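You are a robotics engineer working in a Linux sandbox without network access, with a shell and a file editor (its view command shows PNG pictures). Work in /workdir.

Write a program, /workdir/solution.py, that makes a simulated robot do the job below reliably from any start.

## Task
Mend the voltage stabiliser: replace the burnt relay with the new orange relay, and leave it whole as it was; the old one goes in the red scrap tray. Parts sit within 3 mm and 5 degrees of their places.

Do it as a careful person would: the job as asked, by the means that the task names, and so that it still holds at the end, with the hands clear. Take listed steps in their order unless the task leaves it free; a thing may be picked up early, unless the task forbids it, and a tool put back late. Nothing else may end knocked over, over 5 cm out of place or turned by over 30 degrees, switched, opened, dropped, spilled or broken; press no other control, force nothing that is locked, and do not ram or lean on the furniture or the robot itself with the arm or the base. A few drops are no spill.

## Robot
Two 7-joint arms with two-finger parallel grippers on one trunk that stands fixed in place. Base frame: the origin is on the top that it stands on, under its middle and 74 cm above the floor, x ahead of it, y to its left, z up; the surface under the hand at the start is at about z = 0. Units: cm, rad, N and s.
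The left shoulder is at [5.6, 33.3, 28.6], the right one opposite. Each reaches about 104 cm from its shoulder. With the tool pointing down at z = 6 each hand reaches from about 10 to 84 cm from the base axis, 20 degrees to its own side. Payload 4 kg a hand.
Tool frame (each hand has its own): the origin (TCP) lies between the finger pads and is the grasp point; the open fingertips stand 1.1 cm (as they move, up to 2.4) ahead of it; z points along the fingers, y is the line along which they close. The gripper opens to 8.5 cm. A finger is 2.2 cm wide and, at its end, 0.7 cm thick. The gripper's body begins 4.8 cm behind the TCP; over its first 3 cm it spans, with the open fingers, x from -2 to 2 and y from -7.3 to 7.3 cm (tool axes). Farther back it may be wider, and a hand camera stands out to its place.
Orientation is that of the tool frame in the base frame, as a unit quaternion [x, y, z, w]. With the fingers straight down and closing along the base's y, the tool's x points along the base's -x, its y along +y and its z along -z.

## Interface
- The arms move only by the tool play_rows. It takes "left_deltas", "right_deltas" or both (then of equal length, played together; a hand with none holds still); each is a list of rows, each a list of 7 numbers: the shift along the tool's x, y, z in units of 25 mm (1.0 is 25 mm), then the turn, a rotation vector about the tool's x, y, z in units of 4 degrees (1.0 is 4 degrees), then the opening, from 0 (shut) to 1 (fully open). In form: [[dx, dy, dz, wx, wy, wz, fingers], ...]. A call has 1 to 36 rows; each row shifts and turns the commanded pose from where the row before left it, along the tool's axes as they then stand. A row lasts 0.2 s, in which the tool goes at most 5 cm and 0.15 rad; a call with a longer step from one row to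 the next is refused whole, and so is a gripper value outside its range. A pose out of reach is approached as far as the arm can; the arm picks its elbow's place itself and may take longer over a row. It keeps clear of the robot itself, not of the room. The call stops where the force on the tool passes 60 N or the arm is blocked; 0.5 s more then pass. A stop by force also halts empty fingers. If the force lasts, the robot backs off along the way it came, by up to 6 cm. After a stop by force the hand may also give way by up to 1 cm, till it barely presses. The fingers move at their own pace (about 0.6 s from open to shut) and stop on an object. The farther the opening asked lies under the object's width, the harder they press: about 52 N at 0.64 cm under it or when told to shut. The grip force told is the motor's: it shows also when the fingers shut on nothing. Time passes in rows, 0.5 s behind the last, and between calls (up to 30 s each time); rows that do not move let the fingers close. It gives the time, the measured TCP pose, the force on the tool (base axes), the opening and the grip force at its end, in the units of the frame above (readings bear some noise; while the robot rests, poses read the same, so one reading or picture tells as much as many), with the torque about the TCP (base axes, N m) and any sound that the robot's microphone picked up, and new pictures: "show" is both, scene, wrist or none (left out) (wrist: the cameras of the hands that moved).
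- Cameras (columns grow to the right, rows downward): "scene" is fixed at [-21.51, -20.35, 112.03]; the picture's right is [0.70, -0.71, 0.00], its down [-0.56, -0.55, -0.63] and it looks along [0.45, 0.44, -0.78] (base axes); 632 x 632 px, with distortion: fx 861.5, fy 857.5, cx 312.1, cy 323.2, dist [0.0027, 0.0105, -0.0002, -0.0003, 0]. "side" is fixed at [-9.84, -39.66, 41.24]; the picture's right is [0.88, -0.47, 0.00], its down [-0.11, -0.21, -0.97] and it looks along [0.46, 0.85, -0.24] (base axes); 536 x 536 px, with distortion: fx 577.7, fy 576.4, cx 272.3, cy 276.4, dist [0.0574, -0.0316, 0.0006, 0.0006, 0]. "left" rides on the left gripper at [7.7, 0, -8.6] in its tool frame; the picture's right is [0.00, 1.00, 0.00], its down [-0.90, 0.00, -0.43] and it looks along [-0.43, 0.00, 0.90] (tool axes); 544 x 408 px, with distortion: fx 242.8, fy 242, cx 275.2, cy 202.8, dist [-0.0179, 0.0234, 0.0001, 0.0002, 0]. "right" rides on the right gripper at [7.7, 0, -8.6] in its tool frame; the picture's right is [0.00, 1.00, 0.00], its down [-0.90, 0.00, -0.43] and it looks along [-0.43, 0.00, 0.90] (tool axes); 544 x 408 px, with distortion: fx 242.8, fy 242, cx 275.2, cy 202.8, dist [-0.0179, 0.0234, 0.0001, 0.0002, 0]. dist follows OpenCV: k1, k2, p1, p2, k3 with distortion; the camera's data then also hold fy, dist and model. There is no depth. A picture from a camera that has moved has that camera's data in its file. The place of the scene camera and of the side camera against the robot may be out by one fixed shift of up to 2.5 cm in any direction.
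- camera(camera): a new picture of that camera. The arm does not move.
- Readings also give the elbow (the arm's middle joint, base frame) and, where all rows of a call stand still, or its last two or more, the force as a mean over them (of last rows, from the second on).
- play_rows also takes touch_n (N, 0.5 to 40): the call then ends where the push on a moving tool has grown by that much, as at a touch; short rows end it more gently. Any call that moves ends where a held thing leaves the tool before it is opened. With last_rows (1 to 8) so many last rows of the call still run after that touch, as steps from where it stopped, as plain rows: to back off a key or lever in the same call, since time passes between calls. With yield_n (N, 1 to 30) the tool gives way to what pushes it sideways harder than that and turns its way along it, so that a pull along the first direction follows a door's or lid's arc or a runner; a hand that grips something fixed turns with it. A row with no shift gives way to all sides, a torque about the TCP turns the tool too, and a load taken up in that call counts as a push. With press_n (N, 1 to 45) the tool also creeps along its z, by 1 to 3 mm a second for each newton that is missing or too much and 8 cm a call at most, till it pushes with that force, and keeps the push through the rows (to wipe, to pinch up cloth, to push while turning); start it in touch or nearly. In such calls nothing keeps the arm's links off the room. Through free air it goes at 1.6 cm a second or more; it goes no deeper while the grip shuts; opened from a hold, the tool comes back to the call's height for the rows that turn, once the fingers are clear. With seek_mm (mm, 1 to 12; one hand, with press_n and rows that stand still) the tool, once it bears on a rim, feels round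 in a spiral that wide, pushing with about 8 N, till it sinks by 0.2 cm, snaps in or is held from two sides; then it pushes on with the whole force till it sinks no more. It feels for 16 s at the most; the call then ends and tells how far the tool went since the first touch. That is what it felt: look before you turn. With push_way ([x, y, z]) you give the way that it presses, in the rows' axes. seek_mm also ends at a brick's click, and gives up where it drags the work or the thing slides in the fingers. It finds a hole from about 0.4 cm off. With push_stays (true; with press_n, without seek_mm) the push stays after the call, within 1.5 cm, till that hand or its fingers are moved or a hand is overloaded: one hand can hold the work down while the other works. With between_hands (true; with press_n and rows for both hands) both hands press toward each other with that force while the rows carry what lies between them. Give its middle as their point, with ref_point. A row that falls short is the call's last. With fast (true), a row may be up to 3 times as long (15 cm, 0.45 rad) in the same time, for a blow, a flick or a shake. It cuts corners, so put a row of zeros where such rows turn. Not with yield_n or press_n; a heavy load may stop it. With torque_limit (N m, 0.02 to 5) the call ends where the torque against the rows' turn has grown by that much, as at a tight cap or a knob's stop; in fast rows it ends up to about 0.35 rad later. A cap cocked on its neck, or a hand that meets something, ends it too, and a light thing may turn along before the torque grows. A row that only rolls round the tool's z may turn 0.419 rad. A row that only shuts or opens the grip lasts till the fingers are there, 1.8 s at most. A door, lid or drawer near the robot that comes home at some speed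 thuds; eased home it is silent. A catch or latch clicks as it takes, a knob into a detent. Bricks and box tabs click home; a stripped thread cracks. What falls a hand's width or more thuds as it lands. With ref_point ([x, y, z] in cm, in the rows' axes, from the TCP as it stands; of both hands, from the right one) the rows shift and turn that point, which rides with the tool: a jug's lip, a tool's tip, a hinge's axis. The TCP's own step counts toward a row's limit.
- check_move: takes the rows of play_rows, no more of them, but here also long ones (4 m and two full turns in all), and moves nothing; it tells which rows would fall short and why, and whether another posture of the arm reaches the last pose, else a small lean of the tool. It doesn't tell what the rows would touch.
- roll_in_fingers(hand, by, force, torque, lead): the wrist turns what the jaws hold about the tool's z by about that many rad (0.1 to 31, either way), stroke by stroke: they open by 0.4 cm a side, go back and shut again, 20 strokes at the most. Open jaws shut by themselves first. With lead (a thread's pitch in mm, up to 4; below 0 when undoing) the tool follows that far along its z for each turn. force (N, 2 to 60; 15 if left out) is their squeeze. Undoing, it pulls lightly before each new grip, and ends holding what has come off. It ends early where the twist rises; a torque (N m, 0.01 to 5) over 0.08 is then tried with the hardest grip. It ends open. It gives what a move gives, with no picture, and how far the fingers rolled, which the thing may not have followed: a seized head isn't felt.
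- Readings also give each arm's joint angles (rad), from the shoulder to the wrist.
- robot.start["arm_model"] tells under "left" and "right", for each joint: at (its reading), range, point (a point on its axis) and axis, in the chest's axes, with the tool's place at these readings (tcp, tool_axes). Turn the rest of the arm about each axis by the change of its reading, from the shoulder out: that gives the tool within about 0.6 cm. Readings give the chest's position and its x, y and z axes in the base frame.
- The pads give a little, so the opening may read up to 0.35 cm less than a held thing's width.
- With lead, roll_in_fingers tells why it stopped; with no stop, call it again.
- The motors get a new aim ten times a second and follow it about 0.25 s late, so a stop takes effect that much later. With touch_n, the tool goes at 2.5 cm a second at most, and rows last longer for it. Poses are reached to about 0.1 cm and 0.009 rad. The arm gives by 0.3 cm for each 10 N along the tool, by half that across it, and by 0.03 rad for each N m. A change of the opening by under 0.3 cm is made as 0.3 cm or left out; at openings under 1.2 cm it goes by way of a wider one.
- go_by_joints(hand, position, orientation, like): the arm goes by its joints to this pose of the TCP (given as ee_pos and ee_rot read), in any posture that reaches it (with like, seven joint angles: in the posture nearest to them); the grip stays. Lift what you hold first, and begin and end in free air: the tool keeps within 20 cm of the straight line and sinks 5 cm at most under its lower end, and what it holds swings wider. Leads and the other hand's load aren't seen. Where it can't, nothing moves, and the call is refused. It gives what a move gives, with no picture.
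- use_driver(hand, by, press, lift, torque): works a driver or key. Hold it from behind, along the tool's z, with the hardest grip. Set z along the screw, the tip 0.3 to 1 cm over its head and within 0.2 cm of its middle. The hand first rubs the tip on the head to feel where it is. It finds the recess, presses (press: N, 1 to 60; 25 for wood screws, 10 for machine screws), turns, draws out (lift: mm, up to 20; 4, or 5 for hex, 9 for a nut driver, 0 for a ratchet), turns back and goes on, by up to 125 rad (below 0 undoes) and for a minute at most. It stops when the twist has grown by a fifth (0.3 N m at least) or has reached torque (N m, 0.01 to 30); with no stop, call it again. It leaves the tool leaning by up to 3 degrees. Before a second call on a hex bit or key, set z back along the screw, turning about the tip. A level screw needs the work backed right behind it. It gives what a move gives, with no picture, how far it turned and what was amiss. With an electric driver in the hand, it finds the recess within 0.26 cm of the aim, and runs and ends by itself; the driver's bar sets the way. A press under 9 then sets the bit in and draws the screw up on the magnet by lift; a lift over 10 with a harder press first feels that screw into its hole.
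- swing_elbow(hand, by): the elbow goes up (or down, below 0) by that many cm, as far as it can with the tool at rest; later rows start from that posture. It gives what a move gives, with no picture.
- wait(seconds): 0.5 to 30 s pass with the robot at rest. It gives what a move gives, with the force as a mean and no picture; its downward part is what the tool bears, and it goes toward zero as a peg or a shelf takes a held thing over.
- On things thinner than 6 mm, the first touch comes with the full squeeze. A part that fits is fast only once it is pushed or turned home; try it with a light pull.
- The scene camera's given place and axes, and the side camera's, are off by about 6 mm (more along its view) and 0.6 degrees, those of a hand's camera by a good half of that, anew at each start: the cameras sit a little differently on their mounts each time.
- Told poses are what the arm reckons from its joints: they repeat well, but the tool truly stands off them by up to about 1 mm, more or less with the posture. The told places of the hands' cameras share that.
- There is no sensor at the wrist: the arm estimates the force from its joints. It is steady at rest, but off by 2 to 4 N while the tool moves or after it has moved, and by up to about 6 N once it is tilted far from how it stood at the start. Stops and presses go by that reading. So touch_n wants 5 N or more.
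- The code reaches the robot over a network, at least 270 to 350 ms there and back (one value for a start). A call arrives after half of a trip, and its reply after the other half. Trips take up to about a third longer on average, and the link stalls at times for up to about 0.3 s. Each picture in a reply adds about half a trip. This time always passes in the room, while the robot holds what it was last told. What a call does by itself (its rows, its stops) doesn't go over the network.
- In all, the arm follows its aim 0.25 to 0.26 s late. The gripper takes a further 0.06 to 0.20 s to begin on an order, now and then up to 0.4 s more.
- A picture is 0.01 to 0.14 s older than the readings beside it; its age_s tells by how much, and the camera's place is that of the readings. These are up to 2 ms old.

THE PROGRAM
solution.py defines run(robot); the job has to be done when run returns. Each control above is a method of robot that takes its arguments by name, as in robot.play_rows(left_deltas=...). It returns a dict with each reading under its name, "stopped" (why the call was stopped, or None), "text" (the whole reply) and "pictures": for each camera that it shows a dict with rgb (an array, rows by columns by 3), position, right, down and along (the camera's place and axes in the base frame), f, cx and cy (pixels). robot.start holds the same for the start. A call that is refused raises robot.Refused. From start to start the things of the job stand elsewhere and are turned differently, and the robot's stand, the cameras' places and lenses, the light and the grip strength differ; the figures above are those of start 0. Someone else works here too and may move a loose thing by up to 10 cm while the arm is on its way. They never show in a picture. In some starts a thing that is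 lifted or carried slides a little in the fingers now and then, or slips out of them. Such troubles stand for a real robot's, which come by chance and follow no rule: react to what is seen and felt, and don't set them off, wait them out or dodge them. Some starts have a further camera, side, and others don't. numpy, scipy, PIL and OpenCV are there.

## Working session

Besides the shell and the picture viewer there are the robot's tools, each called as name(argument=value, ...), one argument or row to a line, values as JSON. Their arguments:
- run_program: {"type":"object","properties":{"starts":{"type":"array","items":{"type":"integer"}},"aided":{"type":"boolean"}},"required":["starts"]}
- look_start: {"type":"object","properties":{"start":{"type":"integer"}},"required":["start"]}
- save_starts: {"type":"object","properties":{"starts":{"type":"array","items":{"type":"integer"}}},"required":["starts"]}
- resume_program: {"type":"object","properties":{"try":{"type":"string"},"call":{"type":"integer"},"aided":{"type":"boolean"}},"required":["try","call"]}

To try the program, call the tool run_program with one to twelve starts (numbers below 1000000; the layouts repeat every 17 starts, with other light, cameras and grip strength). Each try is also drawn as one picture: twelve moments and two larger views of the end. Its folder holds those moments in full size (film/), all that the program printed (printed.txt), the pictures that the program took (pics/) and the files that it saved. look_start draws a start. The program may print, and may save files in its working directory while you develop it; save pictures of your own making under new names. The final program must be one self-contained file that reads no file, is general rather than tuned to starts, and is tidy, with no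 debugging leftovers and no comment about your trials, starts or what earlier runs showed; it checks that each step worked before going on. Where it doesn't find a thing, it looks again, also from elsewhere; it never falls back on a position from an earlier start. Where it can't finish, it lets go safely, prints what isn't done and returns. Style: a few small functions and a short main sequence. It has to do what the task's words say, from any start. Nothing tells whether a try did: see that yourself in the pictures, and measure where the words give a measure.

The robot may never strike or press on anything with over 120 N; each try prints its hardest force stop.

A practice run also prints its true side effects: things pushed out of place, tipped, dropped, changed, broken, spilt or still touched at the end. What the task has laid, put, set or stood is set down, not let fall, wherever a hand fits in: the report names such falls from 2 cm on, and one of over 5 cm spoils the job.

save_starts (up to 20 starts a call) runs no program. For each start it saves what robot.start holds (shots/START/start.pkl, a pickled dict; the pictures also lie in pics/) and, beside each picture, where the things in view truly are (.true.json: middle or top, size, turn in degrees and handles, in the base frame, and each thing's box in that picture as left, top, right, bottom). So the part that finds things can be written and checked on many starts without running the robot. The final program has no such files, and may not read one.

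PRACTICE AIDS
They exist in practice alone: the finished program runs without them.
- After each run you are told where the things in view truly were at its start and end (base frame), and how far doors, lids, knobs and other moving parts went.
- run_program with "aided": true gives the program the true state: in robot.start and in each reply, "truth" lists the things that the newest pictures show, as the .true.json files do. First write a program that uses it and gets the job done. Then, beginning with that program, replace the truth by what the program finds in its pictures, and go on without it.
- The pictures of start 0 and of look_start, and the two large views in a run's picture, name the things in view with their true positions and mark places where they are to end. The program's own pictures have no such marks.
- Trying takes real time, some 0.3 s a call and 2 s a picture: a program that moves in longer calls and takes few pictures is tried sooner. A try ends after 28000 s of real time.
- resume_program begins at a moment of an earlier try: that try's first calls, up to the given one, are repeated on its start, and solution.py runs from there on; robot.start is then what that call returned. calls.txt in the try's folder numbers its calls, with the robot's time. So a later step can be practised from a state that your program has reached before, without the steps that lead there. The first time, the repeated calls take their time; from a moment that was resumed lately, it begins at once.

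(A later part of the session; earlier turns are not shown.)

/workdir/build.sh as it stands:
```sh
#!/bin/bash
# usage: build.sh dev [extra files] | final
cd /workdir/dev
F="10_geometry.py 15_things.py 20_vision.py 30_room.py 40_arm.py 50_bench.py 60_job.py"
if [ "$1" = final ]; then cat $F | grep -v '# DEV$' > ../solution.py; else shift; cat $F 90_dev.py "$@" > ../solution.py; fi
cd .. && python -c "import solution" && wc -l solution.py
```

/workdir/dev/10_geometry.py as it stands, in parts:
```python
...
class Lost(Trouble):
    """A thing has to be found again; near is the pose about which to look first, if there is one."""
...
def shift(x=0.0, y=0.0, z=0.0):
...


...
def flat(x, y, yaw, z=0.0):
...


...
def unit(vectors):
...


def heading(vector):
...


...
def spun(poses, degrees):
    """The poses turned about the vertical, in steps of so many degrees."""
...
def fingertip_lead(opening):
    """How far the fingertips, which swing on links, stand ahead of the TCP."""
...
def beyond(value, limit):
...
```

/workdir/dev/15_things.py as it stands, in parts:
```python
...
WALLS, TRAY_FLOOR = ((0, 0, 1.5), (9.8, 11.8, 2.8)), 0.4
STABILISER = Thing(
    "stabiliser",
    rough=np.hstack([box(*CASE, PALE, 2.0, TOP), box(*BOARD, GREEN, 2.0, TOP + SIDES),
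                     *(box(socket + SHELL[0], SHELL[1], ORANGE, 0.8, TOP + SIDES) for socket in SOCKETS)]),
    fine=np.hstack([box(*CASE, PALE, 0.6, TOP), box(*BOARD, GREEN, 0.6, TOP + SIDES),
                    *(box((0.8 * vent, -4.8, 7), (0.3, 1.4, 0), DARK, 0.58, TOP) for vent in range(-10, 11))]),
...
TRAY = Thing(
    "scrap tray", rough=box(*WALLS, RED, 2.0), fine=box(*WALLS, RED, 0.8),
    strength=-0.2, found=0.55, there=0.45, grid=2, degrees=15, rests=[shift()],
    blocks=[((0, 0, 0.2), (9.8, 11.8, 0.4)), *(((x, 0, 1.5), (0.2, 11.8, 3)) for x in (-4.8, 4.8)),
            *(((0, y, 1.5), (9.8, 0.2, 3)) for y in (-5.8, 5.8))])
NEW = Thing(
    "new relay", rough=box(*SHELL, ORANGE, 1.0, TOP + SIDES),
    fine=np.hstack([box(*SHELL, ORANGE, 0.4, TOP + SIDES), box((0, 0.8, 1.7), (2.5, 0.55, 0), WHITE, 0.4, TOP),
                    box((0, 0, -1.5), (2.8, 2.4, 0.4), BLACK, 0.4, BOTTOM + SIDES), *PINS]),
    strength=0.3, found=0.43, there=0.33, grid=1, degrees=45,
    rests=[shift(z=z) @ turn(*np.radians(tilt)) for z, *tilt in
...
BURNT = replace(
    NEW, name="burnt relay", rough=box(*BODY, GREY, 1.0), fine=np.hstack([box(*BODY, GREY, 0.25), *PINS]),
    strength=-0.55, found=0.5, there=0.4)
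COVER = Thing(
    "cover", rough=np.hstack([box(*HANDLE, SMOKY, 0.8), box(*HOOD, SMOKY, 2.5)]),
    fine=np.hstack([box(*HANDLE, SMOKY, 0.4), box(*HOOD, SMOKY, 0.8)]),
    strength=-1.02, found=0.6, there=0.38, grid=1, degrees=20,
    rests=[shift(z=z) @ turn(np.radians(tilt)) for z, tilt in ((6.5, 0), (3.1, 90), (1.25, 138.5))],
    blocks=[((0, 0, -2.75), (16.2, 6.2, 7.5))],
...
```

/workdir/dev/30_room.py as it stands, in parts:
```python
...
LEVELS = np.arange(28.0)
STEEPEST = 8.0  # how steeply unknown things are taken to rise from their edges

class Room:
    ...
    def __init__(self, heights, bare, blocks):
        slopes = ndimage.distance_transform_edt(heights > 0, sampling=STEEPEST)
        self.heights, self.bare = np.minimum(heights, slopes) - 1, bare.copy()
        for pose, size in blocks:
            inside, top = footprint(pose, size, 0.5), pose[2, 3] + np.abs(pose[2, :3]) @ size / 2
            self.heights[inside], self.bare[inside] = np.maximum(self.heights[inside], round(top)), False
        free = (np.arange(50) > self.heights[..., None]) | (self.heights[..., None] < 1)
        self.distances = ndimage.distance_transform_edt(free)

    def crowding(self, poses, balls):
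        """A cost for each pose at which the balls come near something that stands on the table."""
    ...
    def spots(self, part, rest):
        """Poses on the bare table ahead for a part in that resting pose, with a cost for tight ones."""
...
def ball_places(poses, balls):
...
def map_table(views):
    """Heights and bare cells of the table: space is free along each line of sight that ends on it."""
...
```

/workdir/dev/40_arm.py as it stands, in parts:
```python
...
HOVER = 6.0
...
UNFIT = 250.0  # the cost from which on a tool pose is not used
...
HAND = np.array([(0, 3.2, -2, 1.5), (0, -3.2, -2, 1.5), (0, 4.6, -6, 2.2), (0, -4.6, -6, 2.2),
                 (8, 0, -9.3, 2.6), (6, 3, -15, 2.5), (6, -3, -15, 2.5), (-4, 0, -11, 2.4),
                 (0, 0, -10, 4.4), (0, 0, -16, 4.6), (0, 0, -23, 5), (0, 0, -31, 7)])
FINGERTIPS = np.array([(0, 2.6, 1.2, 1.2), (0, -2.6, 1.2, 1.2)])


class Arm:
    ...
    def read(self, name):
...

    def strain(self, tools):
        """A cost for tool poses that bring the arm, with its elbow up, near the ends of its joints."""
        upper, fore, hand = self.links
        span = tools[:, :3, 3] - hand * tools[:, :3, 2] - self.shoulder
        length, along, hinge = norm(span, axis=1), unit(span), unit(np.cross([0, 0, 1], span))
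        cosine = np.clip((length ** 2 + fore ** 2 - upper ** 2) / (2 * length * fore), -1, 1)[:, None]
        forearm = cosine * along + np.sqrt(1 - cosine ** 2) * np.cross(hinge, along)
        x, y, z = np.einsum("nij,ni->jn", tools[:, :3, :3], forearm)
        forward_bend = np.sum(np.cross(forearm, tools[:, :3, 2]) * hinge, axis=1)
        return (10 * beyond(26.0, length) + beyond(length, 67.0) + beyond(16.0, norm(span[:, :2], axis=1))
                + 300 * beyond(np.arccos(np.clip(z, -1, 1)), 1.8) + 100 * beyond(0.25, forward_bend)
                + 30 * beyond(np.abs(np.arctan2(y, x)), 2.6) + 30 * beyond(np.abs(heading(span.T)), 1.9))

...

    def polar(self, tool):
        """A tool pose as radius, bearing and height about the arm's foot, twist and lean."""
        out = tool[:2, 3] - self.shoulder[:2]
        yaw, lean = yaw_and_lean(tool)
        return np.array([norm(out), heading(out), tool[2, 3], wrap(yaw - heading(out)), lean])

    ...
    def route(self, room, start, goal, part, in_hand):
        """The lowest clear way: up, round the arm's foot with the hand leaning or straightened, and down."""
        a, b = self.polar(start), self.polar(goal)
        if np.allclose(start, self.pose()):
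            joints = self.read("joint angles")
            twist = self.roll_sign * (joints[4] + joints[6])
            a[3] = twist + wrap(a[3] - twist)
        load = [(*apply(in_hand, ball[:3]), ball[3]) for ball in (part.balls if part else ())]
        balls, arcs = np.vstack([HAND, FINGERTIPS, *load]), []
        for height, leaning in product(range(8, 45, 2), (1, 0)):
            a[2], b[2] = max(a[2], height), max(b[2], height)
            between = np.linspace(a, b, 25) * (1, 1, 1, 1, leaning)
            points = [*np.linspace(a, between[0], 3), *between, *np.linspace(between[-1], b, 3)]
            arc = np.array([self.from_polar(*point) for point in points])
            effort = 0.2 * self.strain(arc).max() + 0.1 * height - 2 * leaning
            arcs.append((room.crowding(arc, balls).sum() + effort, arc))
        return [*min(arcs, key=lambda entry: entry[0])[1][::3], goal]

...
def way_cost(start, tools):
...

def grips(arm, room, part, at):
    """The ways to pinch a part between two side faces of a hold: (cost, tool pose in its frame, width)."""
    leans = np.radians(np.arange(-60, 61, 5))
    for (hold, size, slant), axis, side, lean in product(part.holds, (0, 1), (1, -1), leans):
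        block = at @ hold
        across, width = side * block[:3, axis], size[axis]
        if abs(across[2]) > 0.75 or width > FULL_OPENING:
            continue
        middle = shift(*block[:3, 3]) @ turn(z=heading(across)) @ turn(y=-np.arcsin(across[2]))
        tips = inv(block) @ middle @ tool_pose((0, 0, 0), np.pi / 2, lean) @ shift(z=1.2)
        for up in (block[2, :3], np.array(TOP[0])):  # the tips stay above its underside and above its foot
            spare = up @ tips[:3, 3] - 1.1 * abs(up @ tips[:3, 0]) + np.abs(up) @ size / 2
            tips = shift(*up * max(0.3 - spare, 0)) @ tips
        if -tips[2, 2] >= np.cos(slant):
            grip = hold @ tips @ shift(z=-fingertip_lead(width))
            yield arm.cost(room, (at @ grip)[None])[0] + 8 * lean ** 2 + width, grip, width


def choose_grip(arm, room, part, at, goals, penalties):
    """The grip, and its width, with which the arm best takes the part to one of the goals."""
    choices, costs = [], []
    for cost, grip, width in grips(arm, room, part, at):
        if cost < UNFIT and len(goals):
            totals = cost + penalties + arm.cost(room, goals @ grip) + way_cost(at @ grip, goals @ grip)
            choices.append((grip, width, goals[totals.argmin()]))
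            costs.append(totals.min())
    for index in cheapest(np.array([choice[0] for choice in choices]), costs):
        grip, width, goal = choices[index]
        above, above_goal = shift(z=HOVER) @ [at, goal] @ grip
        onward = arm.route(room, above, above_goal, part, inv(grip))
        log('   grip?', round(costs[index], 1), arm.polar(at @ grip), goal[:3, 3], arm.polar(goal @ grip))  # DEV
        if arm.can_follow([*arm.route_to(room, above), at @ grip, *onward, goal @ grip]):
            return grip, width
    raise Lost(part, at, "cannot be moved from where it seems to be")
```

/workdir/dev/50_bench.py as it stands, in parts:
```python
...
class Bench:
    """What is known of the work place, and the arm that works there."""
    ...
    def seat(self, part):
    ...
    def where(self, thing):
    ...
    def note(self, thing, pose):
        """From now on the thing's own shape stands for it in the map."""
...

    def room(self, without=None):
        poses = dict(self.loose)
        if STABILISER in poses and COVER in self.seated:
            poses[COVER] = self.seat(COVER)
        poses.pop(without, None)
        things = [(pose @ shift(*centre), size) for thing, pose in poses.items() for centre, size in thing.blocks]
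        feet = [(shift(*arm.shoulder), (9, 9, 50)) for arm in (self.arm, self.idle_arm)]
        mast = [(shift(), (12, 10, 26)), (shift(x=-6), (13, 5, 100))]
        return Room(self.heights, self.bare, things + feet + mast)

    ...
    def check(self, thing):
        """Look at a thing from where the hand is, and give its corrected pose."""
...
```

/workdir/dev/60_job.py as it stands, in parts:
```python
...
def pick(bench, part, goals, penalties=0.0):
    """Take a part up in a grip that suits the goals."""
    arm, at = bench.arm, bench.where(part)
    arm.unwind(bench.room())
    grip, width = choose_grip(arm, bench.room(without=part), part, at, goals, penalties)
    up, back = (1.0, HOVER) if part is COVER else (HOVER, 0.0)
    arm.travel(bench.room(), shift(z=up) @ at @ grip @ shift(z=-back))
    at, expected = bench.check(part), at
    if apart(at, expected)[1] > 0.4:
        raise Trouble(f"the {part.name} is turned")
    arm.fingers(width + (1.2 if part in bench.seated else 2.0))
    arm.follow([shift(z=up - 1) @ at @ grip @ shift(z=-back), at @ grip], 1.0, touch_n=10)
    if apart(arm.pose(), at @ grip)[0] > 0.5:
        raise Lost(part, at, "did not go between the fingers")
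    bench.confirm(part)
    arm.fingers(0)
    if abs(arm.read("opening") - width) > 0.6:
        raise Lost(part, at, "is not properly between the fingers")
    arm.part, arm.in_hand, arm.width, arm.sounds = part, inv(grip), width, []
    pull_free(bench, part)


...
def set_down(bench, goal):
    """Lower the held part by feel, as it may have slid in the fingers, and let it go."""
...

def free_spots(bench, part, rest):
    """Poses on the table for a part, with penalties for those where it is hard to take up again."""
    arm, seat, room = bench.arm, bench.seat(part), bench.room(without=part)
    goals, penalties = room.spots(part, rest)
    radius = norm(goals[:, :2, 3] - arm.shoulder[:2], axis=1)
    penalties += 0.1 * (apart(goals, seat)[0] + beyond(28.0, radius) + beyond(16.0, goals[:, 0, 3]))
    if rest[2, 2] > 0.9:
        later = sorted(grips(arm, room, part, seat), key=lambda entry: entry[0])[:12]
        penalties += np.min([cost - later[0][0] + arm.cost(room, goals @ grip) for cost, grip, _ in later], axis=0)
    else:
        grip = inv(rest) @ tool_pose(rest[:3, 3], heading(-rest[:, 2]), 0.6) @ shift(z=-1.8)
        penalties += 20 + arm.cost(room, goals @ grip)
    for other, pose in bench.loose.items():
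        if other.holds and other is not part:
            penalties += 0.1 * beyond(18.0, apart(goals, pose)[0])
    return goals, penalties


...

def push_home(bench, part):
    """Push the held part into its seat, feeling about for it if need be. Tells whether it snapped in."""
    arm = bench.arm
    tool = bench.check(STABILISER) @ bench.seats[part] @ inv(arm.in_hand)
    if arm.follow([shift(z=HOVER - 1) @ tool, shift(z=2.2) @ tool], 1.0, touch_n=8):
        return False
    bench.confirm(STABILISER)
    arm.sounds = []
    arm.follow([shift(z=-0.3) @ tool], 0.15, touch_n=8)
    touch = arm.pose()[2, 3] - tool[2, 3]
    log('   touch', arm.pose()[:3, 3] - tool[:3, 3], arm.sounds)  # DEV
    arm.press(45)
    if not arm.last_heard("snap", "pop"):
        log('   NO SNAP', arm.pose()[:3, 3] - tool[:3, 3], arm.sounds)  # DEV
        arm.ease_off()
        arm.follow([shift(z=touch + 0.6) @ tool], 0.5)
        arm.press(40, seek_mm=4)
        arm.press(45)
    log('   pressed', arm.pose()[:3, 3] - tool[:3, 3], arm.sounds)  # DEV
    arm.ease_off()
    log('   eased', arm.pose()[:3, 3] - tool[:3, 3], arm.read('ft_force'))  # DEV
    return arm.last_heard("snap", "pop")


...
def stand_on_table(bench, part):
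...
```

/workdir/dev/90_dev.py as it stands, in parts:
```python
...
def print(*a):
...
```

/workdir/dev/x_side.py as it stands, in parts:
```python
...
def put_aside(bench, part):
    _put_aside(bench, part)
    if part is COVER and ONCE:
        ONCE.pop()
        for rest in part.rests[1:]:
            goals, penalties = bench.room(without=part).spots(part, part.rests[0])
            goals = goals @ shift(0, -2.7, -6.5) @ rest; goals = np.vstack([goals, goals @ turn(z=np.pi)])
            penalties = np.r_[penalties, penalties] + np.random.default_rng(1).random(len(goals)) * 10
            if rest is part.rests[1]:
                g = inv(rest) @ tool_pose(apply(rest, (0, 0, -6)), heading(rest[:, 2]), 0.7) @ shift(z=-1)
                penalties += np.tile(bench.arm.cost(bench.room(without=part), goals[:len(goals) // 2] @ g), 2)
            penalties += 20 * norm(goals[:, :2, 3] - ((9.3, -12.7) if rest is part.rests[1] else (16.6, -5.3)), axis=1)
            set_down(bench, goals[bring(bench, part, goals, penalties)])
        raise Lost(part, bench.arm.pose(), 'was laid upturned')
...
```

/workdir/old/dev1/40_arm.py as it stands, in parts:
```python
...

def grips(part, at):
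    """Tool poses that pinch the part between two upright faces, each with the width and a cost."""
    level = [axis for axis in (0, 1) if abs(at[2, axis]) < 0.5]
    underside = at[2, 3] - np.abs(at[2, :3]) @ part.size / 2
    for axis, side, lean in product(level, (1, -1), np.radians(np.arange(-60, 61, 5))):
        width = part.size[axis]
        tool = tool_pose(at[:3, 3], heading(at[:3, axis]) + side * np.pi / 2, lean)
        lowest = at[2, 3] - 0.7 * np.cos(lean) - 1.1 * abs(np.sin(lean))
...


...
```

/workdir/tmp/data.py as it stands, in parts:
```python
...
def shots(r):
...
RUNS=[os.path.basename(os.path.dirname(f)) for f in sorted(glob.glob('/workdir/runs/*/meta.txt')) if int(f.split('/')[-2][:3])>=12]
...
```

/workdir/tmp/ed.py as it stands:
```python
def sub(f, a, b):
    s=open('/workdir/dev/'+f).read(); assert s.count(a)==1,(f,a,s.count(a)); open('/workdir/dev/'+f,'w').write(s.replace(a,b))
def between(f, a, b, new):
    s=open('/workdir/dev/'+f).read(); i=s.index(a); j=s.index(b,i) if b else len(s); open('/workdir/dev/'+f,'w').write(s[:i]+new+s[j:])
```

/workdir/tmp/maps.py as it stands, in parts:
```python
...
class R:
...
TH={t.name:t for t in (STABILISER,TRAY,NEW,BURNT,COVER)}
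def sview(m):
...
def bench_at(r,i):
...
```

View /workdir/tmp/m.png

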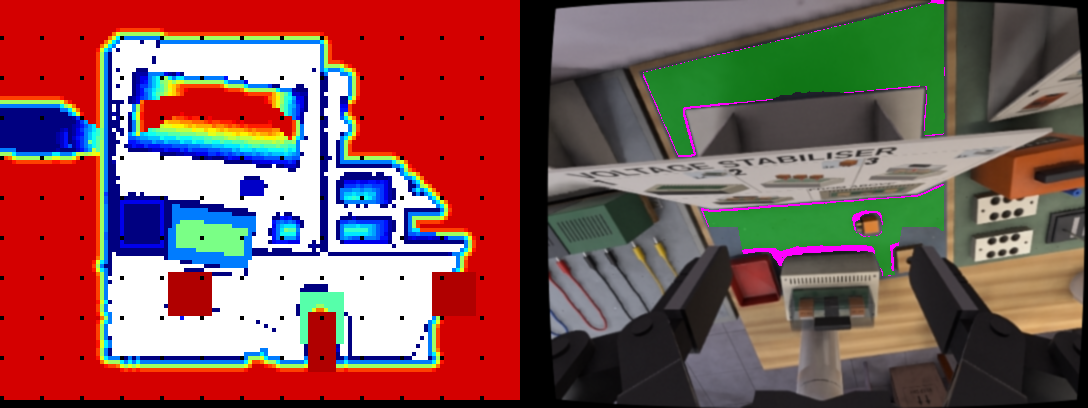

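```bash
cd /workdir && PYTHONPATH=tmp python - <<'E'
from ed import *
f='40_arm.py'
between(f,"    def strain(","    def polar(",'''    def forearms(self, tools):
        """The forearm's poses with the elbow up: at the wrist, y along the elbow's axis, z away from it."""
        upper, fore, hand = self.links
        poses = tools @ shift(z=-hand)
        span = poses[:, :3, 3] - self.shoulder
        length, along, hinge = norm(span, axis=1), unit(span), unit(np.cross([0, 0, 1], span))
        cosine = np.clip((length ** 2 + fore ** 2 - upper ** 2) / (2 * length * fore), -1, 1)[:, None]
        ahead = cosine * along + np.sqrt(1 - cosine ** 2) * np.cross(hinge, along)
        poses[:, :3, :3] = np.stack([np.cross(hinge, ahead), hinge, ahead], axis=2)
        return poses

    def strain(self, room, tools):
        """A cost for tool poses that bring the joints near their ends, or the forearm near things."""
        forearms = self.forearms(tools)
        span = forearms[:, :3, 3] - self.shoulder
        length, radius = norm(span, axis=1), norm(span[:, :2], axis=1)
        x, y, z = np.einsum("nij,ni->jn", tools[:, :3, :3], forearms[:, :3, 2])
        forward_bend = np.sum(forearms[:, :3, 0] * tools[:, :3, 2], axis=1)
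        return (10 * beyond(26.0, length) + beyond(length, 67.0) + beyond(16.0, radius)
                + 300 * beyond(np.arccos(np.clip(z, -1, 1)), 1.8) + 100 * beyond(0.25, forward_bend)
                + 30 * beyond(np.abs(np.arctan2(y, x)), 2.6) + 30 * beyond(np.abs(heading(span.T)), 1.9)
                + room.crowding(forearms, FOREARM))

    def cost(self, room, tools):
        """A cost for tool poses: strain, and nearness to things, to the table and to earlier mishaps."""
        heights = ball_places(tools, HAND)[..., 2] - HAND[:, 3]
        costs = 10 * beyond(1.5, heights).sum(axis=1) + 0.1 * beyond(17.0, heights[:, -1])
        if (costs >= UNFIT).all():
            return costs
        for distance, angle in (apart(tools, pose) for pose in self.mishaps):
            costs += 15 * (distance < HOVER + 1) * (angle < 0.4)
        costs += room.crowding(tools, HAND) + 0.2 * room.crowding(tools, FINGERTIPS)
        return costs + self.strain(room, tools)

''')
sub(f,"self.strain(arc).max()","self.strain(room, arc).max()")
sub(f,"FINGERTIPS = np.array([(0, 2.6, 1.2, 1.2), (0, -2.6, 1.2, 1.2)])\n","FINGERTIPS = np.array([(0, 2.6, 1.2, 1.2), (0, -2.6, 1.2, 1.2)])\nFOREARM = np.array([(0, 0, -10, 5), (0, 0, -18, 5), (0, 0, -26, 5)])\n")
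sub(f,"def grips(arm, room, part, at):","def grips(part, at):")
sub(f,"""            grip = hold @ tips @ shift(z=-fingertip_lead(width))
            yield arm.cost(room, (at @ grip)[None])[0] + 8 * lean ** 2 + width, grip, width
""","""            yield 8 * lean ** 2 + width, hold @ tips @ shift(z=-fingertip_lead(width)), width


def onward_cost(arm, room, part, poses, goals, penalties):
    \"\"\"For poses of a part that differ in place and heading, the cost of taking it on to the best goal.\"\"\"
    costs = np.full(len(poses), UNFIT)
    for cost, grip, _ in grips(part, poses[0]) if len(poses) else ():
        cost += np.min(penalties + arm.cost(room, goals @ grip), initial=UNFIT)
        if cost < UNFIT:
            costs = np.minimum(costs, cost + arm.cost(room, poses @ grip))
    return costs
""")
sub(f,"""    for cost, grip, width in grips(arm, room, part, at):
""","""    for cost, grip, width in grips(part, at):
        cost += arm.cost(room, (at @ grip)[None])[0]
""")
sub(f,"""    raise Lost(part, at, "cannot be moved""","""    arm.mishaps.append(at)
    raise Lost(part, at, "cannot be moved""")
f='60_job.py'
between(f,"def free_spots(","def push_home(",'''def free_spots(bench, part, rest, next_goals, next_penalties):
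    """Poses on the table for a part, with the cost of leaving it there and later taking it on."""
    room = bench.room(without=part)
    goals, penalties = room.spots(part, rest)
    radius = norm(goals[:, :2, 3] - bench.arm.shoulder[:2], axis=1)
    penalties += 0.1 * (apart(goals, bench.seat(part))[0] + beyond(28.0, radius) + beyond(16.0, goals[:, 0, 3]))
    for other, pose in bench.loose.items():
        if other.holds and other is not part:
            penalties += 0.1 * beyond(18.0, apart(goals, pose)[0])
    penalties += onward_cost(bench.arm, room, part, goals, next_goals, next_penalties)
    return goals[penalties < UNFIT], penalties[penalties < UNFIT]


def put_aside(bench, part):
    """Put a part on the table: upright if the hand can turn it that far in one go, or else ready for that."""
    upright = free_spots(bench, part, part.rests[0], bench.seat(part)[None], 0.0)
    lying = [free_spots(bench, part, rest, *upright) for rest in part.rests if abs(rest[2, 2]) < 0.5]
    goals, penalties = map(np.concatenate, zip(upright, *lying))
    set_down(bench, goals[bring(bench, part, goals, penalties - penalties.min(initial=UNFIT))])
    bench.check(part)


''')
E
./build.sh dev; cd tmp; cat > plan.py <<'E'
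from maps import *
import time
from multiprocessing import Pool
def one(r):
    S=shots(r)
    I=[i for i,m in enumerate(S) if len(m['loose'])>=3 and m['tag'].startswith('check')]
    if not I or S[I[0]]['side']!='left': return
    b=Bench(R()); b.arm,b.idle_arm=b.idle_arm,b.arm; a=b.arm
    V=[m for m in S[:5] if m['tag'].startswith('survey')]
    b.heights,b.bare=map_table([sview(m) for m in V])
    for n,p in S[I[0]]['loose'].items(): b.note(TH[n],np.array(p))
    out=[]; s.log=lambda *x: out.append(f"{x[1]:.0f}({x[3][0]:.0f},{x[3][1]:.0f},{x[3][2]:.0f})L{x[2][4]:.1f}") if 'grip?' in x[0] else None
    def bring(b,part,goals,pen=0.0):
        room=b.room(without=part); g,w=choose_grip(a,room,part,b.where(part),goals,pen); b.seated.discard(part)
        return np.argmin(pen+a.cost(room,goals@g)+way_cost(b.loose.get(part,b.seat(COVER))@g,goals@g))
    s.bring=bring; b.check=lambda p:None; t=time.process_time()
    try:
        for part in (NEW,COVER):
            s.set_down=lambda b,goal: b.loose.__setitem__(part,goal); stand_on_table(b,part); out.append('|')
        b.seats[BURNT]=b.seats[NEW]
        bring(b,BURNT,b.where(TRAY)@spun([shift(z=TRAY_FLOOR)@x for x in BURNT.rests],30))
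        for part in (NEW,COVER): bring(b,part,b.seat(part)[None]); b.loose.pop(part)
    except Trouble as e: out.append(str(e))
    return f"L{int(r[9:])%17} {r[:3]}_{r[9:]} v{len(V)} {' '.join(out)} {time.process_time()-t:.0f}s"
seen={}
for r in RUNS:
    if r!='039_start41': seen[int(r[9:])%17]=r
with Pool(2) as P:
    for o in P.imap(one,[seen[k] for k in sorted(seen)]):
        if o: print(o)
E
OMP_NUM_THREADS=1 timeout 560 python plan.py 2>&1 | tail -20
```

```text
1152 solution.py
"""
Traceback (most recent call last):
  File "/workdir/tmp/plan.py", line 6, in one
    I=[i for i,m in enumerate(S) if len(m['loose'])>=3 and m['tag'].startswith('check')]
                                        ~^^^^^^^^^
KeyError: 'loose'
"""

The above exception was the direct cause of the following exception:

Traceback (most recent call last):
  File "/workdir/tmp/plan.py", line 29, in <module>
    for o in P.imap(one,[seen[k] for k in sorted(seen)]):
             ~~~~~~^^^^^^^^^^^^^^^^^^^^^^^^^^^^^^^^^^^^^
KeyError: 'loose'
```

```bash
cd /workdir/tmp; python - <<'E'
s=open('plan.py').read()
s=s.replace("""    I=[i for i,m in enumerate(S) if len(m['loose'])>=3 and m['tag'].startswith('check')]
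    if not I or S[I[0]]['side']!='left': return
""","""    if len(S)<10: return r+' short'
    for m in S: m.setdefault('loose',{})
    K=S[9]['known']; F=lambda n,d=0: flat(*K[n]['centre'][:2],np.radians(K[n]['yaw']+d))
""").replace("""    for n,p in S[I[0]]['loose'].items(): b.note(TH[n],np.array(p))
""","""    b.note(STABILISER,F('voltage stabiliser',180)); b.note(TRAY,F('red scrap tray')); b.note(NEW,F('orange relay')@NEW.rests[1]@shift(z=0.43))
    if len(S)>12 and 'new relay' in S[11]['loose'] and apart(np.array(S[11]['loose']['new relay']),b.loose[NEW])[1]>0.3: print('other rest',r)
""")
open('plan.py','w').write(s)
E
OMP_NUM_THREADS=1 timeout 560 python plan.py 2>&1 | tail -26
```

```text
L5 020_39 v4 the new relay cannot be moved from where it seems to be 1s
L6 039_40 v4 the new relay cannot be moved from where it seems to be 1s
multiprocessing.pool.RemoteTraceback: 
"""
Traceback (most recent call last):
  File "/workdir/tmp/plan.py", line 11, in one
    b.heights,b.bare=map_table([sview(m) for m in V])
                                ~~~~~^^^
  File "/workdir/tmp/maps.py", line 13, in sview
    a=FA(); a.mount_error=np.array(m['mount']); a.m=m; return View(a,picture(m),{TH[n]:np.array(p) for n,p in m['loose'].items()})
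                                   ~^^^^^^^^^
KeyError: 'mount'
"""

The above exception was the direct cause of the following exception:

Traceback (most recent call last):
  File "/workdir/tmp/plan.py", line 31, in <module>
    for o in P.imap(one,[seen[k] for k in sorted(seen)]):
             ~~~~~~^^^^^^^^^^^^^^^^^^^^^^^^^^^^^^^^^^^^^
KeyError: 'mount'
```

```bash
cd /workdir/tmp; sed -i "s/m.setdefault('loose',{})/m.setdefault('loose',{}); m.setdefault('mount',[0]*6)/" plan.py; cat > dbg.py <<'E'
from maps import *
b,S=bench_at('040_start45',11); a=b.arm; part=NEW; room=b.room(without=part); seat=b.seat(part)
print(sorted((round(a.cost(room,(seat@g)[None])[0]),round(a.strain(room,(seat@g)[None])[0])) for c,g,w in grips(part,seat))[:5])
print(sorted(set(int(r[9:])%17 for r in RUNS)))
E
python dbg.py
```

```text
[(323, 1), (325, 3), (327, 25), (327, 26), (340, 0)]
[0, 1, 2, 3, 4, 5, 6, 7, 8, 9, 10, 11, 12, 13, 14, 15, 16]
```

```bash
cd /workdir && PYTHONPATH=tmp python - <<'E'
from ed import *
f='50_bench.py'
sub(f,"def room(self, without=None):","def room(self, without=()):")
sub(f,"""        poses.pop(without, None)
        things = [(pose @ shift(*centre), size) for thing, pose in poses.items() for centre, size in thing.blocks]
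""","""        things = [(pose @ shift(*centre), size)
                  for thing, pose in poses.items() if thing not in without for centre, size in thing.blocks]
""")
f='60_job.py'
sub(f,"choose_grip(arm, bench.room(without=part)","choose_grip(arm, bench.room(without=[part])")
sub(f,"def free_spots(bench, part, rest,","def free_spots(bench, room, part, rest,")
sub(f,"""    room = bench.room(without=part)
""","")
sub(f,"""    upright = free_spots(bench, part, part.rests[0], bench.seat(part)[None], 0.0)
    lying = [free_spots(bench, part, rest, *upright)""","""    room, later_room = bench.room(without=[part]), bench.room(without=[part, *bench.seated])
    upright = free_spots(bench, later_room, part, part.rests[0], bench.seat(part)[None], 0.0)
    lying = [free_spots(bench, room, part, rest, *upright)""")
sub('x_side.py',"goals, penalties = bench.room(without=part)","goals, penalties = bench.room(without=[part])")
sub('x_side.py',"cost(bench.room(without=part)","cost(bench.room(without=[part])")
E
./build.sh dev; cd tmp; sed -i 's/without=part/without=[part]/' plan.py; OMP_NUM_THREADS=1 timeout 560 python plan.py 2>&1 | tail -26
```

```text
1152 solution.py
L0 029_34 v4 20(38,2,1)L0.1 12(16,4,3)L0.8 | 4(40,28,6)L-0.4 | 13(28,40,3)L-0.3 13(24,21,10)L-0.3 4(24,21,14)L-0.4 21s
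L1 019_35 v4 40(38,2,1)L0.3 11(16,6,3)L0.8 | 3(12,-10,6)L0.0 | 12(28,40,3)L0.1 13(36,22,10)L-0.1 3(36,22,14)L0.0 23s
L2 027_36 v4 16(40,18,1)L0.2 10(34,20,3)L0.8 | 4(14,0,6)L-0.4 | 17(28,40,3)L-0.3 17(22,20,10)L-0.3 4(22,20,14)L-0.4 28s
L3 022_37 v4 43(34,8,1)L0.3 12(36,4,3)L-0.7 | 4(34,20,6)L-0.4 | 25(23,40,3)L-0.3 24(19,19,10)L-0.3 4(19,19,14)L-0.4 18s
L4 038_38 v4 17(38,12,1)L-0.3 9(42,4,3)L-0.6 | 4(16,0,6)L-0.4 | 13(36,26,3)L-0.3 14(19,21,10)L-0.3 4(19,21,14)L-0.4 21s
L5 020_39 v4 27(36,28,1)L0.2 22(12,0,3)L0.8 | 5(36,30,6)L-0.6 | 29(28,50,3)L-0.5 31(21,31,10)L-0.5 5(21,31,14)L-0.6 27s
L6 039_40 v4 28(10,-10,1)L-0.2 17(34,36,3)L0.8 | 4(34,20,6)L-0.3 | 14(23,35,3)L-0.3 14(20,14,10)L-0.2 4(20,14,14)L-0.3 15s
L7 014_24 v4 23(32,18,1)L0.0 10(36,-2,3)L-0.7 | 3(30,16,6)L-0.3 | 18(23,35,3)L-0.3 18(15,16,10)L-0.2 3(15,16,14)L-0.3 17s
L8 039_42 v4 48(36,18,1)L0.2 19(12,-12,3)L-0.8 | 8(36,32,6)L-0.6 | 17(23,55,3)L-0.4 18(22,35,10)L-0.4 8(22,35,14)L-0.6 13s
L9 039_43 v4 127(36,20,1)L0.3 14(36,20,3)L0.8 | 3(36,50,6)L-0.3 | 19(23,55,3)L0.2 20(28,36,9)L-0.2 3(28,36,13)L-0.3 12s
L10 039_44 v4 12(40,4,1)L0.0 8(40,6,3)L-0.7 | 2(14,8,6)L0.0 | 12(28,40,3)L0.1 12(35,23,10)L-0.1 2(35,23,14)L0.0 20s
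L11 040_45 v5 40(30,8,3)L1.0 | 5(34,32,6)L-0.6 | 19(23,45,3)L-0.5 20(20,28,10)L-0.5 5(20,28,14)L-0.6 11s
L12 039_46 v4 41(14,-10,1)L0.4 11(18,6,3)L0.8 | 4(16,-10,6)L-0.2 | 20(28,55,3)L0.3 22(33,36,10)L0.0 4(33,36,14)L-0.2 19s
L13 039_47 v4 101(32,6,1)L-0.3 14(36,10,1)L0.0 10(36,8,3)L-0.7 | 6(10,-16,6)L0.3 | 21(23,45,3)L-0.3 20(29,27,9)L-0.1 6(29,27,13)L0.3 25s
L14 039_48 v4 16(38,16,1)L-0.2 10(32,18,3)L0.8 | 4(40,6,6)L-0.4 | 24(38,31,3)L-0.3 26(19,20,10)L-0.3 4(19,20,14)L-0.4 25s
015_start32 short
015_start33 short
```

```bash
cd /workdir && PYTHONPATH=tmp python - <<'E'
from ed import *
f='30_room.py'
sub(f,"""        slopes = ndimage.distance_transform_edt(heights > 0, sampling=STEEPEST)
        self.heights, self.bare = np.minimum(heights, slopes) - 1, bare.copy()
""","""        patches = ndimage.label(heights > 0)[0]
        slopes, areas = ndimage.distance_transform_edt(heights > 0), np.bincount(patches.ravel())[patches]
        self.heights, self.bare = np.min([heights, STEEPEST * slopes, TALLEST * areas], axis=0) - 1, bare.copy()
""")
sub(f,"STEEPEST = 8.0  # how steeply unknown things are taken to rise from their edges","STEEPEST, TALLEST = 8.0, 0.1  # limits to an unknown thing's height, per cm from its edge and per cell of its area")
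sub('40_arm.py',"""            costs = np.minimum(costs, cost + arm.cost(room, poses @ grip))
""","""            costs = np.minimum(costs, 8 + cost + arm.cost(room, poses @ grip))
""")
E
./build.sh dev; cd tmp; sed -i "s/if r!='039_start41'/if r!='039_start41' and len(shots(r))>=10/" plan.py; OMP_NUM_THREADS=1 timeout 560 python plan.py 2>&1 | tail -26 | cut -d'|' -f1,2
```

```text
1153 solution.py
L0 029_34 v4 26(38,2,1)L0.1 10(36,4,3)L0.8 | 4(40,28,6)L-0.4 
L1 019_35 v4 45(36,6,1)L0.3 8(36,4,3)L-0.7 | 2(14,8,6)L0.0 
L2 027_36 v4 18(38,4,3)L-0.6 | 4(40,20,6)L-0.4 
L3 022_37 v4 30(32,4,1)L-0.2 9(32,4,3)L-0.7 | 4(34,20,6)L-0.4 
L4 038_38 v4 23(38,8,1)L-0.3 9(38,6,3)L-0.7 | 4(16,0,6)L-0.4 
L5 020_39 v4 33(36,28,1)L0.1 20(14,12,3)L0.8 | 5(36,30,6)L-0.6 
L6 039_40 v4 23(30,-4,3)L0.9 | 4(34,20,6)L-0.3 
L7 014_24 v4 31(32,18,1)L0.0 10(34,0,3)L-0.7 | 3(30,16,6)L-0.3 
L8 039_42 v4 40(36,24,1)L0.0 16(12,6,3)L-0.7 | 8(36,32,6)L-0.6 
L9 039_43 v4 33(38,22,3)L-0.4 | 3(36,50,6)L-0.3 
L10 039_44 v4 12(42,4,3)L-0.5 | 2(14,8,6)L0.0 
L11 040_45 v5 22(32,10,3)L-0.7 | 5(34,32,6)L-0.6 
L12 039_46 v4 44(38,20,1)L0.4 12(38,20,3)L0.8 | 3(16,4,6)L-0.2 
L13 039_47 v4 102(30,4,1)L-0.3 13(36,8,3)L-0.6 | 6(10,-16,6)L0.3 
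L14 039_48 v4 23(34,18,1)L-0.2 9(38,4,3)L-0.7 | 5(14,-14,6)L-0.4 
```

run_program(
  starts=[49,50,41,44,45],
  aided=true,
)

```text
start 49: the program ran to its end; ended at 389 s after 153 calls; force stops 0; side effects: none; picture: runs/041_start49/film.png
truly, at the start (base frame, cm): voltage stabiliser middle [22.5, 19.8, 3.9], turned -83.0 degrees; orange relay middle [21.9, 24.7, 9.1], turned 97.0 degrees; orange relay middle [23.1, 14.8, 9.1], turned 97.0 degrees; orange relay middle [10.8, 12.1, 1.2], turned -31.0 degrees; clear cover middle [22.5, 19.8, 10.8], turned -83.0 degrees; burnt relay middle [22.5, 19.8, 9.1], turned 97.0 degrees; red scrap tray top [28.3, 40.0, 0.4], turned 90.0 degrees; orange pack cover middle [46.3, -15.5, 6.6], turned -90.0 degrees; leaflet middle [54.5, 14.0, 13.3], turned -93.0 degrees; relay block middle [26.8, 4.0, 0.8], turned -90.0 degrees; yellow banana plug middle [40.7, 58.2, 0.6], turned 90.0 degrees; cell holder middle [36.3, -15.5, 0.9], turned -90.0 degrees; yellow banana plug middle [40.7, 63.4, 0.6], turned 90.0 degrees; cell holder middle [26.8, -15.5, 0.9], turned -90.0 degrees; red scrap tray middle [28.3, 40.0, 1.5], turned -90.0 degrees; yellow banana lead middle [28.4, 60.8, 0.3]
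truly, at the end (base frame, cm): voltage stabiliser middle [22.5, 19.8, 3.9], turned -83.0 degrees; orange relay middle [21.9, 24.7, 9.1], turned 97.0 degrees; orange relay middle [23.1, 14.8, 9.1], turned 97.0 degrees; orange relay middle [22.5, 19.8, 9.1], turned 97.0 degrees; clear cover middle [22.5, 19.8, 10.8], turned -83.0 degrees; burnt relay middle [28.1, 39.8, 2.6], turned 150.0 degrees; red scrap tray top [28.3, 40.0, 0.4], turned 90.0 degrees; relay block middle [26.8, 4.0, 0.8], turned -90.0 degrees; teal cell middle [31.6, -45.8, 3.8], turned -60.0 degrees; teal cell middle [27.0, -45.8, 3.8], turned 160.0 degrees; teal cell middle [31.6, -50.0, 3.8], turned 80.0 degrees; teal cell middle [27.0, -50.0, 3.8], turned 90.0 degrees; teal cell middle [31.6, -54.2, 3.8], turned 10.0 degrees; red scrap tray middle [28.3, 40.0, 1.5], turned -90.0 degrees; blue spacer middle [37.3, -32.5, 1.5], turned 90.0 degrees; leaflet middle [54.5, 14.0, 13.3], turned -93.0 degrees
The stabiliser is mended.

start 50: the program ran to its end; ended at 400 s after 149 calls; force stops 0; side effects: none; picture: runs/041_start50/film.png
truly, at the start (base frame, cm): voltage stabiliser middle [28.6, 28.2, 3.9], turned -85.0 degrees; orange relay middle [28.1, 33.2, 9.1], turned 95.0 degrees; orange relay middle [29.0, 23.2, 9.1], turned 95.0 degrees; orange relay middle [40.3, 19.5, 1.2], turned -108.0 degrees; clear cover middle [28.6, 28.2, 10.8], turned -85.0 degrees; burnt relay middle [28.6, 28.2, 9.1], turned 95.0 degrees; red scrap tray top [28.3, 45.0, 0.4], turned 90.0 degrees; orange pack cover middle [46.3, -10.5, 6.6], turned -90.0 degrees; relay block middle [26.8, 9.0, 0.8], turned -90.0 degrees; cell holder middle [36.3, -10.5, 0.9], turned -90.0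 degrees; leaflet middle [54.9, 24.1, 13.3], turned -89.0 degrees; cell holder middle [26.8, -10.5, 0.9], turned -90.0 degrees; red scrap tray middle [28.3, 45.0, 1.5], turned -90.0 degrees; yellow banana plug middle [40.7, 63.2, 0.6], turned 90.0 degrees; yellow banana lead middle [28.5, 65.8, 0.3]; yellow banana plug middle [40.7, 68.4, 0.6], turned 90.0 degrees
truly, at the end (base frame, cm): voltage stabiliser middle [28.6, 28.2, 3.9], turned -85.0 degrees; orange relay middle [28.1, 33.2, 9.1], turned 95.0 degrees; orange relay middle [29.0, 23.2, 9.1], turned 95.0 degrees; orange relay middle [28.6, 28.2, 9.1], turned 95.0 degrees; clear cover middle [28.6, 28.2, 10.8], turned -85.0 degrees; burnt relay middle [28.2, 45.0, 2.6], turned 120.0 degrees; red scrap tray top [28.3, 45.0, 0.4], turned 90.0 degrees; leaflet middle [54.9, 24.1, 13.3], turned -89.0 degrees; relay block middle [26.8, 9.0, 0.8], turned -90.0 degrees; teal cell middle [31.6, -40.8, 3.8], turned -60.0 degrees; teal cell middle [31.6, -45.0, 3.8], turned 80.0 degrees; teal cell middle [27.0, -40.8, 3.8], turned 160.0 degrees; red scrap tray middle [28.3, 45.0, 1.5], turned -90.0 degrees; teal cell middle [27.0, -45.0, 3.8], turned 90.0 degrees; teal cell middle [31.6, -49.2, 3.8], turned 10.0 degrees; cell block middle [29.3, -45.0, 1.2], turned -90.0 degrees
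The stabiliser is mended.

start 41: the program ran to its end; ended at 680 s after 267 calls; force stops 0; side effects: none; picture: runs/041_start41/film.png
truly, at the start (base frame, cm): voltage stabiliser middle [14.6, 15.6, 3.9], turned -79.0 degrees; orange relay middle [13.7, 20.5, 9.1], turned 101.0 degrees; orange relay middle [15.6, 10.7, 9.1], turned 101.0 degrees; orange relay middle [35.4, 28.1, 1.2], turned -99.0 degrees; clear cover middle [14.6, 15.6, 10.8], turned -79.0 degrees; burnt relay middle [14.6, 15.6, 9.1], turned 101.0 degrees; red scrap tray top [23.3, 35.0, 0.4], turned 90.0 degrees; leaflet middle [51.6, 19.0, 13.3], turned -86.0 degrees; orange pack cover middle [41.3, -20.5, 6.6], turned -90.0 degrees; yellow banana plug middle [35.7, 53.2, 0.6], turned 90.0 degrees; relay block middle [21.8, -1.0, 0.8], turned -90.0 degrees; yellow banana plug middle [35.7, 58.4, 0.6], turned 90.0 degrees; black banana plug middle [35.7, 65.2, 0.6], turned 90.0 degrees; cell holder middle [31.3, -20.5, 0.9], turned -90.0 degrees; wiring chart middle [59.9, 73.8, 13.3], turned -90.0 degrees; yellow banana lead middle [23.4, 55.8, 0.3]
truly, at the end (base frame, cm): voltage stabiliser middle [14.6, 15.6, 3.9], turned -79.0 degrees; orange relay middle [13.7, 20.5, 9.1], turned 101.0 degrees; orange relay middle [15.6, 10.7, 9.1], turned 101.0 degrees; orange relay middle [14.6, 15.6, 9.1], turned 101.0 degrees; clear cover middle [14.6, 15.6, 10.8], turned -79.0 degrees; burnt relay middle [23.2, 35.2, 2.6], turned -150.0 degrees; red scrap tray top [23.3, 35.0, 0.4], turned 90.0 degrees; relay block middle [21.8, -1.0, 0.8], turned -90.0 degrees; teal cell middle [26.6, -50.8, 3.8], turned -60.0 degrees; blue spacer middle [32.3, -37.5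, 1.5], turned 90.0 degrees; red scrap tray middle [23.3, 35.0, 1.5], turned -90.0 degrees; teal cell middle [22.0, -50.8, 3.8], turned 160.0 degrees; teal cell middle [26.6, -55.0, 3.8], turned 80.0 degrees; fuse block middle [34.8, -43.7, 0.7], turned -90.0 degrees; black thumb nut middle [38.3, -38.0, 0.8], turned 90.0 degrees; blue spacer middle [32.3, -32.5, 1.5], turned 90.0 degrees
Trouble: the new relay has left the fingers.
Trouble: the new relay is not where it was.
Trouble: the new relay has left the fingers.
The stabiliser is mended.

start 44: the program ran to its end; ended at 366 s after 136 calls; force stops 0; side effects: none; picture: runs/041_start44/film.png
truly, at the start (base frame, cm): voltage stabiliser middle [34.9, 22.6, 3.9], turned -94.0 degrees; orange relay middle [35.3, 27.6, 9.1], turned 86.0 degrees; orange relay middle [34.6, 17.7, 9.1], turned 86.0 degrees; orange relay middle [34.2, -0.4, 1.2], turned -86.0 degrees; clear cover middle [34.9, 22.6, 10.8], turned -94.0 degrees; burnt relay middle [34.9, 22.6, 9.1], turned 86.0 degrees; red scrap tray top [28.3, 40.0, 0.4], turned 90.0 degrees; red scrap tray middle [28.3, 40.0, 1.5], turned -90.0 degrees; leaflet middle [57.7, 24.4, 13.3], turned -86.0 degrees; yellow banana plug middle [40.7, 58.2, 0.6], turned 90.0 degrees; relay block middle [26.8, 4.0, 0.8], turned -90.0 degrees; orange pack cover middle [46.3, -15.5, 6.6], turned -90.0 degrees; yellow banana lead middle [28.5, 60.8, 0.3]; yellow banana plug middle [40.7, 63.4, 0.6], turned 90.0 degrees; cell holder middle [36.3, -15.5, 0.9], turned -90.0 degrees; cell holder middle [26.8, -15.5, 0.9], turned -90.0 degrees
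truly, at the end (base frame, cm): voltage stabiliser middle [34.9, 22.6, 3.9], turned -94.0 degrees; orange relay middle [35.3, 27.6, 9.1], turned 86.0 degrees; orange relay middle [34.6, 17.7, 9.1], turned 86.0 degrees; orange relay middle [34.9, 22.6, 9.1], turned 86.0 degrees; clear cover middle [34.9, 22.6, 10.8], turned -94.0 degrees; burnt relay middle [28.1, 40.0, 2.6], turned 60.0 degrees; red scrap tray top [28.3, 40.0, 0.4], turned 90.0 degrees; leaflet middle [57.7, 24.4, 13.3], turned -86.0 degrees; teal cell middle [31.6, -45.8, 3.8], turned -60.0 degrees; red scrap tray middle [28.3, 40.0, 1.5], turned -90.0 degrees; teal cell middle [27.0, -45.8, 3.8], turned 160.0 degrees; teal cell middle [31.6, -50.0, 3.8], turned 80.0 degrees; relay block middle [26.8, 4.0, 0.8], turned -90.0 degrees; teal cell middle [27.0, -50.0, 3.8], turned 90.0 degrees; teal cell middle [31.6, -54.2, 3.8], turned 10.0 degrees; blue spacer middle [37.3, -32.5, 1.5], turned 90.0 degrees
The stabiliser is mended.

start 45: the program ran to its end; ended at 467 s after 181 calls; force stops 0; side effects: none; picture: runs/041_start45/film.png
truly, at the start (base frame, cm): voltage stabiliser middle [20.0, 27.8, 3.9], turned -98.0 degrees; orange relay middle [20.7, 32.7, 9.1], turned 82.0 degrees; orange relay middle [19.3, 22.8, 9.1], turned 82.0 degrees; orange relay middle [32.5, 17.5, 1.2], turned -2.0 degrees; clear cover middle [20.0, 27.8, 10.8], turned -98.0 degrees; burnt relay middle [20.0, 27.8, 9.1], turned 82.0 degrees; red scrap tray top [23.3, 45.0, 0.4], turned 90.0 degrees; red scrap tray middle [23.3, 45.0, 1.5], turned -90.0 degrees; yellow banana plug middle [35.7, 63.2, 0.6], turned 90.0 degrees; orange pack cover middle [41.3, -10.5, 6.6], turned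 -90.0 degrees; leaflet middle [49.3, 26.4, 13.3], turned -97.0 degrees; yellow banana plug middle [35.7, 68.4, 0.6], turned 90.0 degrees; yellow banana lead middle [23.5, 65.8, 0.3]; relay block middle [21.8, 9.0, 0.8], turned -90.0 degrees; black banana plug middle [35.7, 75.2, 0.6], turned 90.0 degrees
truly, at the end (base frame, cm): voltage stabiliser middle [20.0, 27.8, 3.9], turned -98.0 degrees; orange relay middle [20.6, 32.7, 9.2], turned 81.0 degrees; orange relay middle [19.1, 22.8, 9.2], turned 81.0 degrees; orange relay middle [20.0, 27.8, 9.1], turned 82.0 degrees; clear cover middle [20.0, 27.8, 10.8], turned -98.0 degrees; burnt relay middle [23.5, 45.1, 2.6], turned -180.0 degrees; red scrap tray top [23.3, 45.0, 0.4], turned 90.0 degrees; relay block middle [21.8, 9.0, 0.8], turned -90.0 degrees; teal cell middle [26.6, -40.8, 3.8], turned -60.0 degrees; teal cell middle [26.6, -45.0, 3.8], turned 80.0 degrees; red scrap tray middle [23.3, 45.0, 1.5], turned -90.0 degrees; teal cell middle [26.6, -49.2, 3.8], turned 10.0 degrees; teal cell middle [22.0, -40.8, 3.8], turned 160.0 degrees; teal cell middle [22.0, -45.0, 3.8], turned 90.0 degrees; leaflet middle [49.3, 26.4, 13.3], turned -97.0 degrees; green contact board middle [36.0, -45.0, 2.1], turned -90.0 degrees
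Trouble: the cover has moved.
Trouble: the stabiliser is not where it was.
The stabiliser is mended.
```

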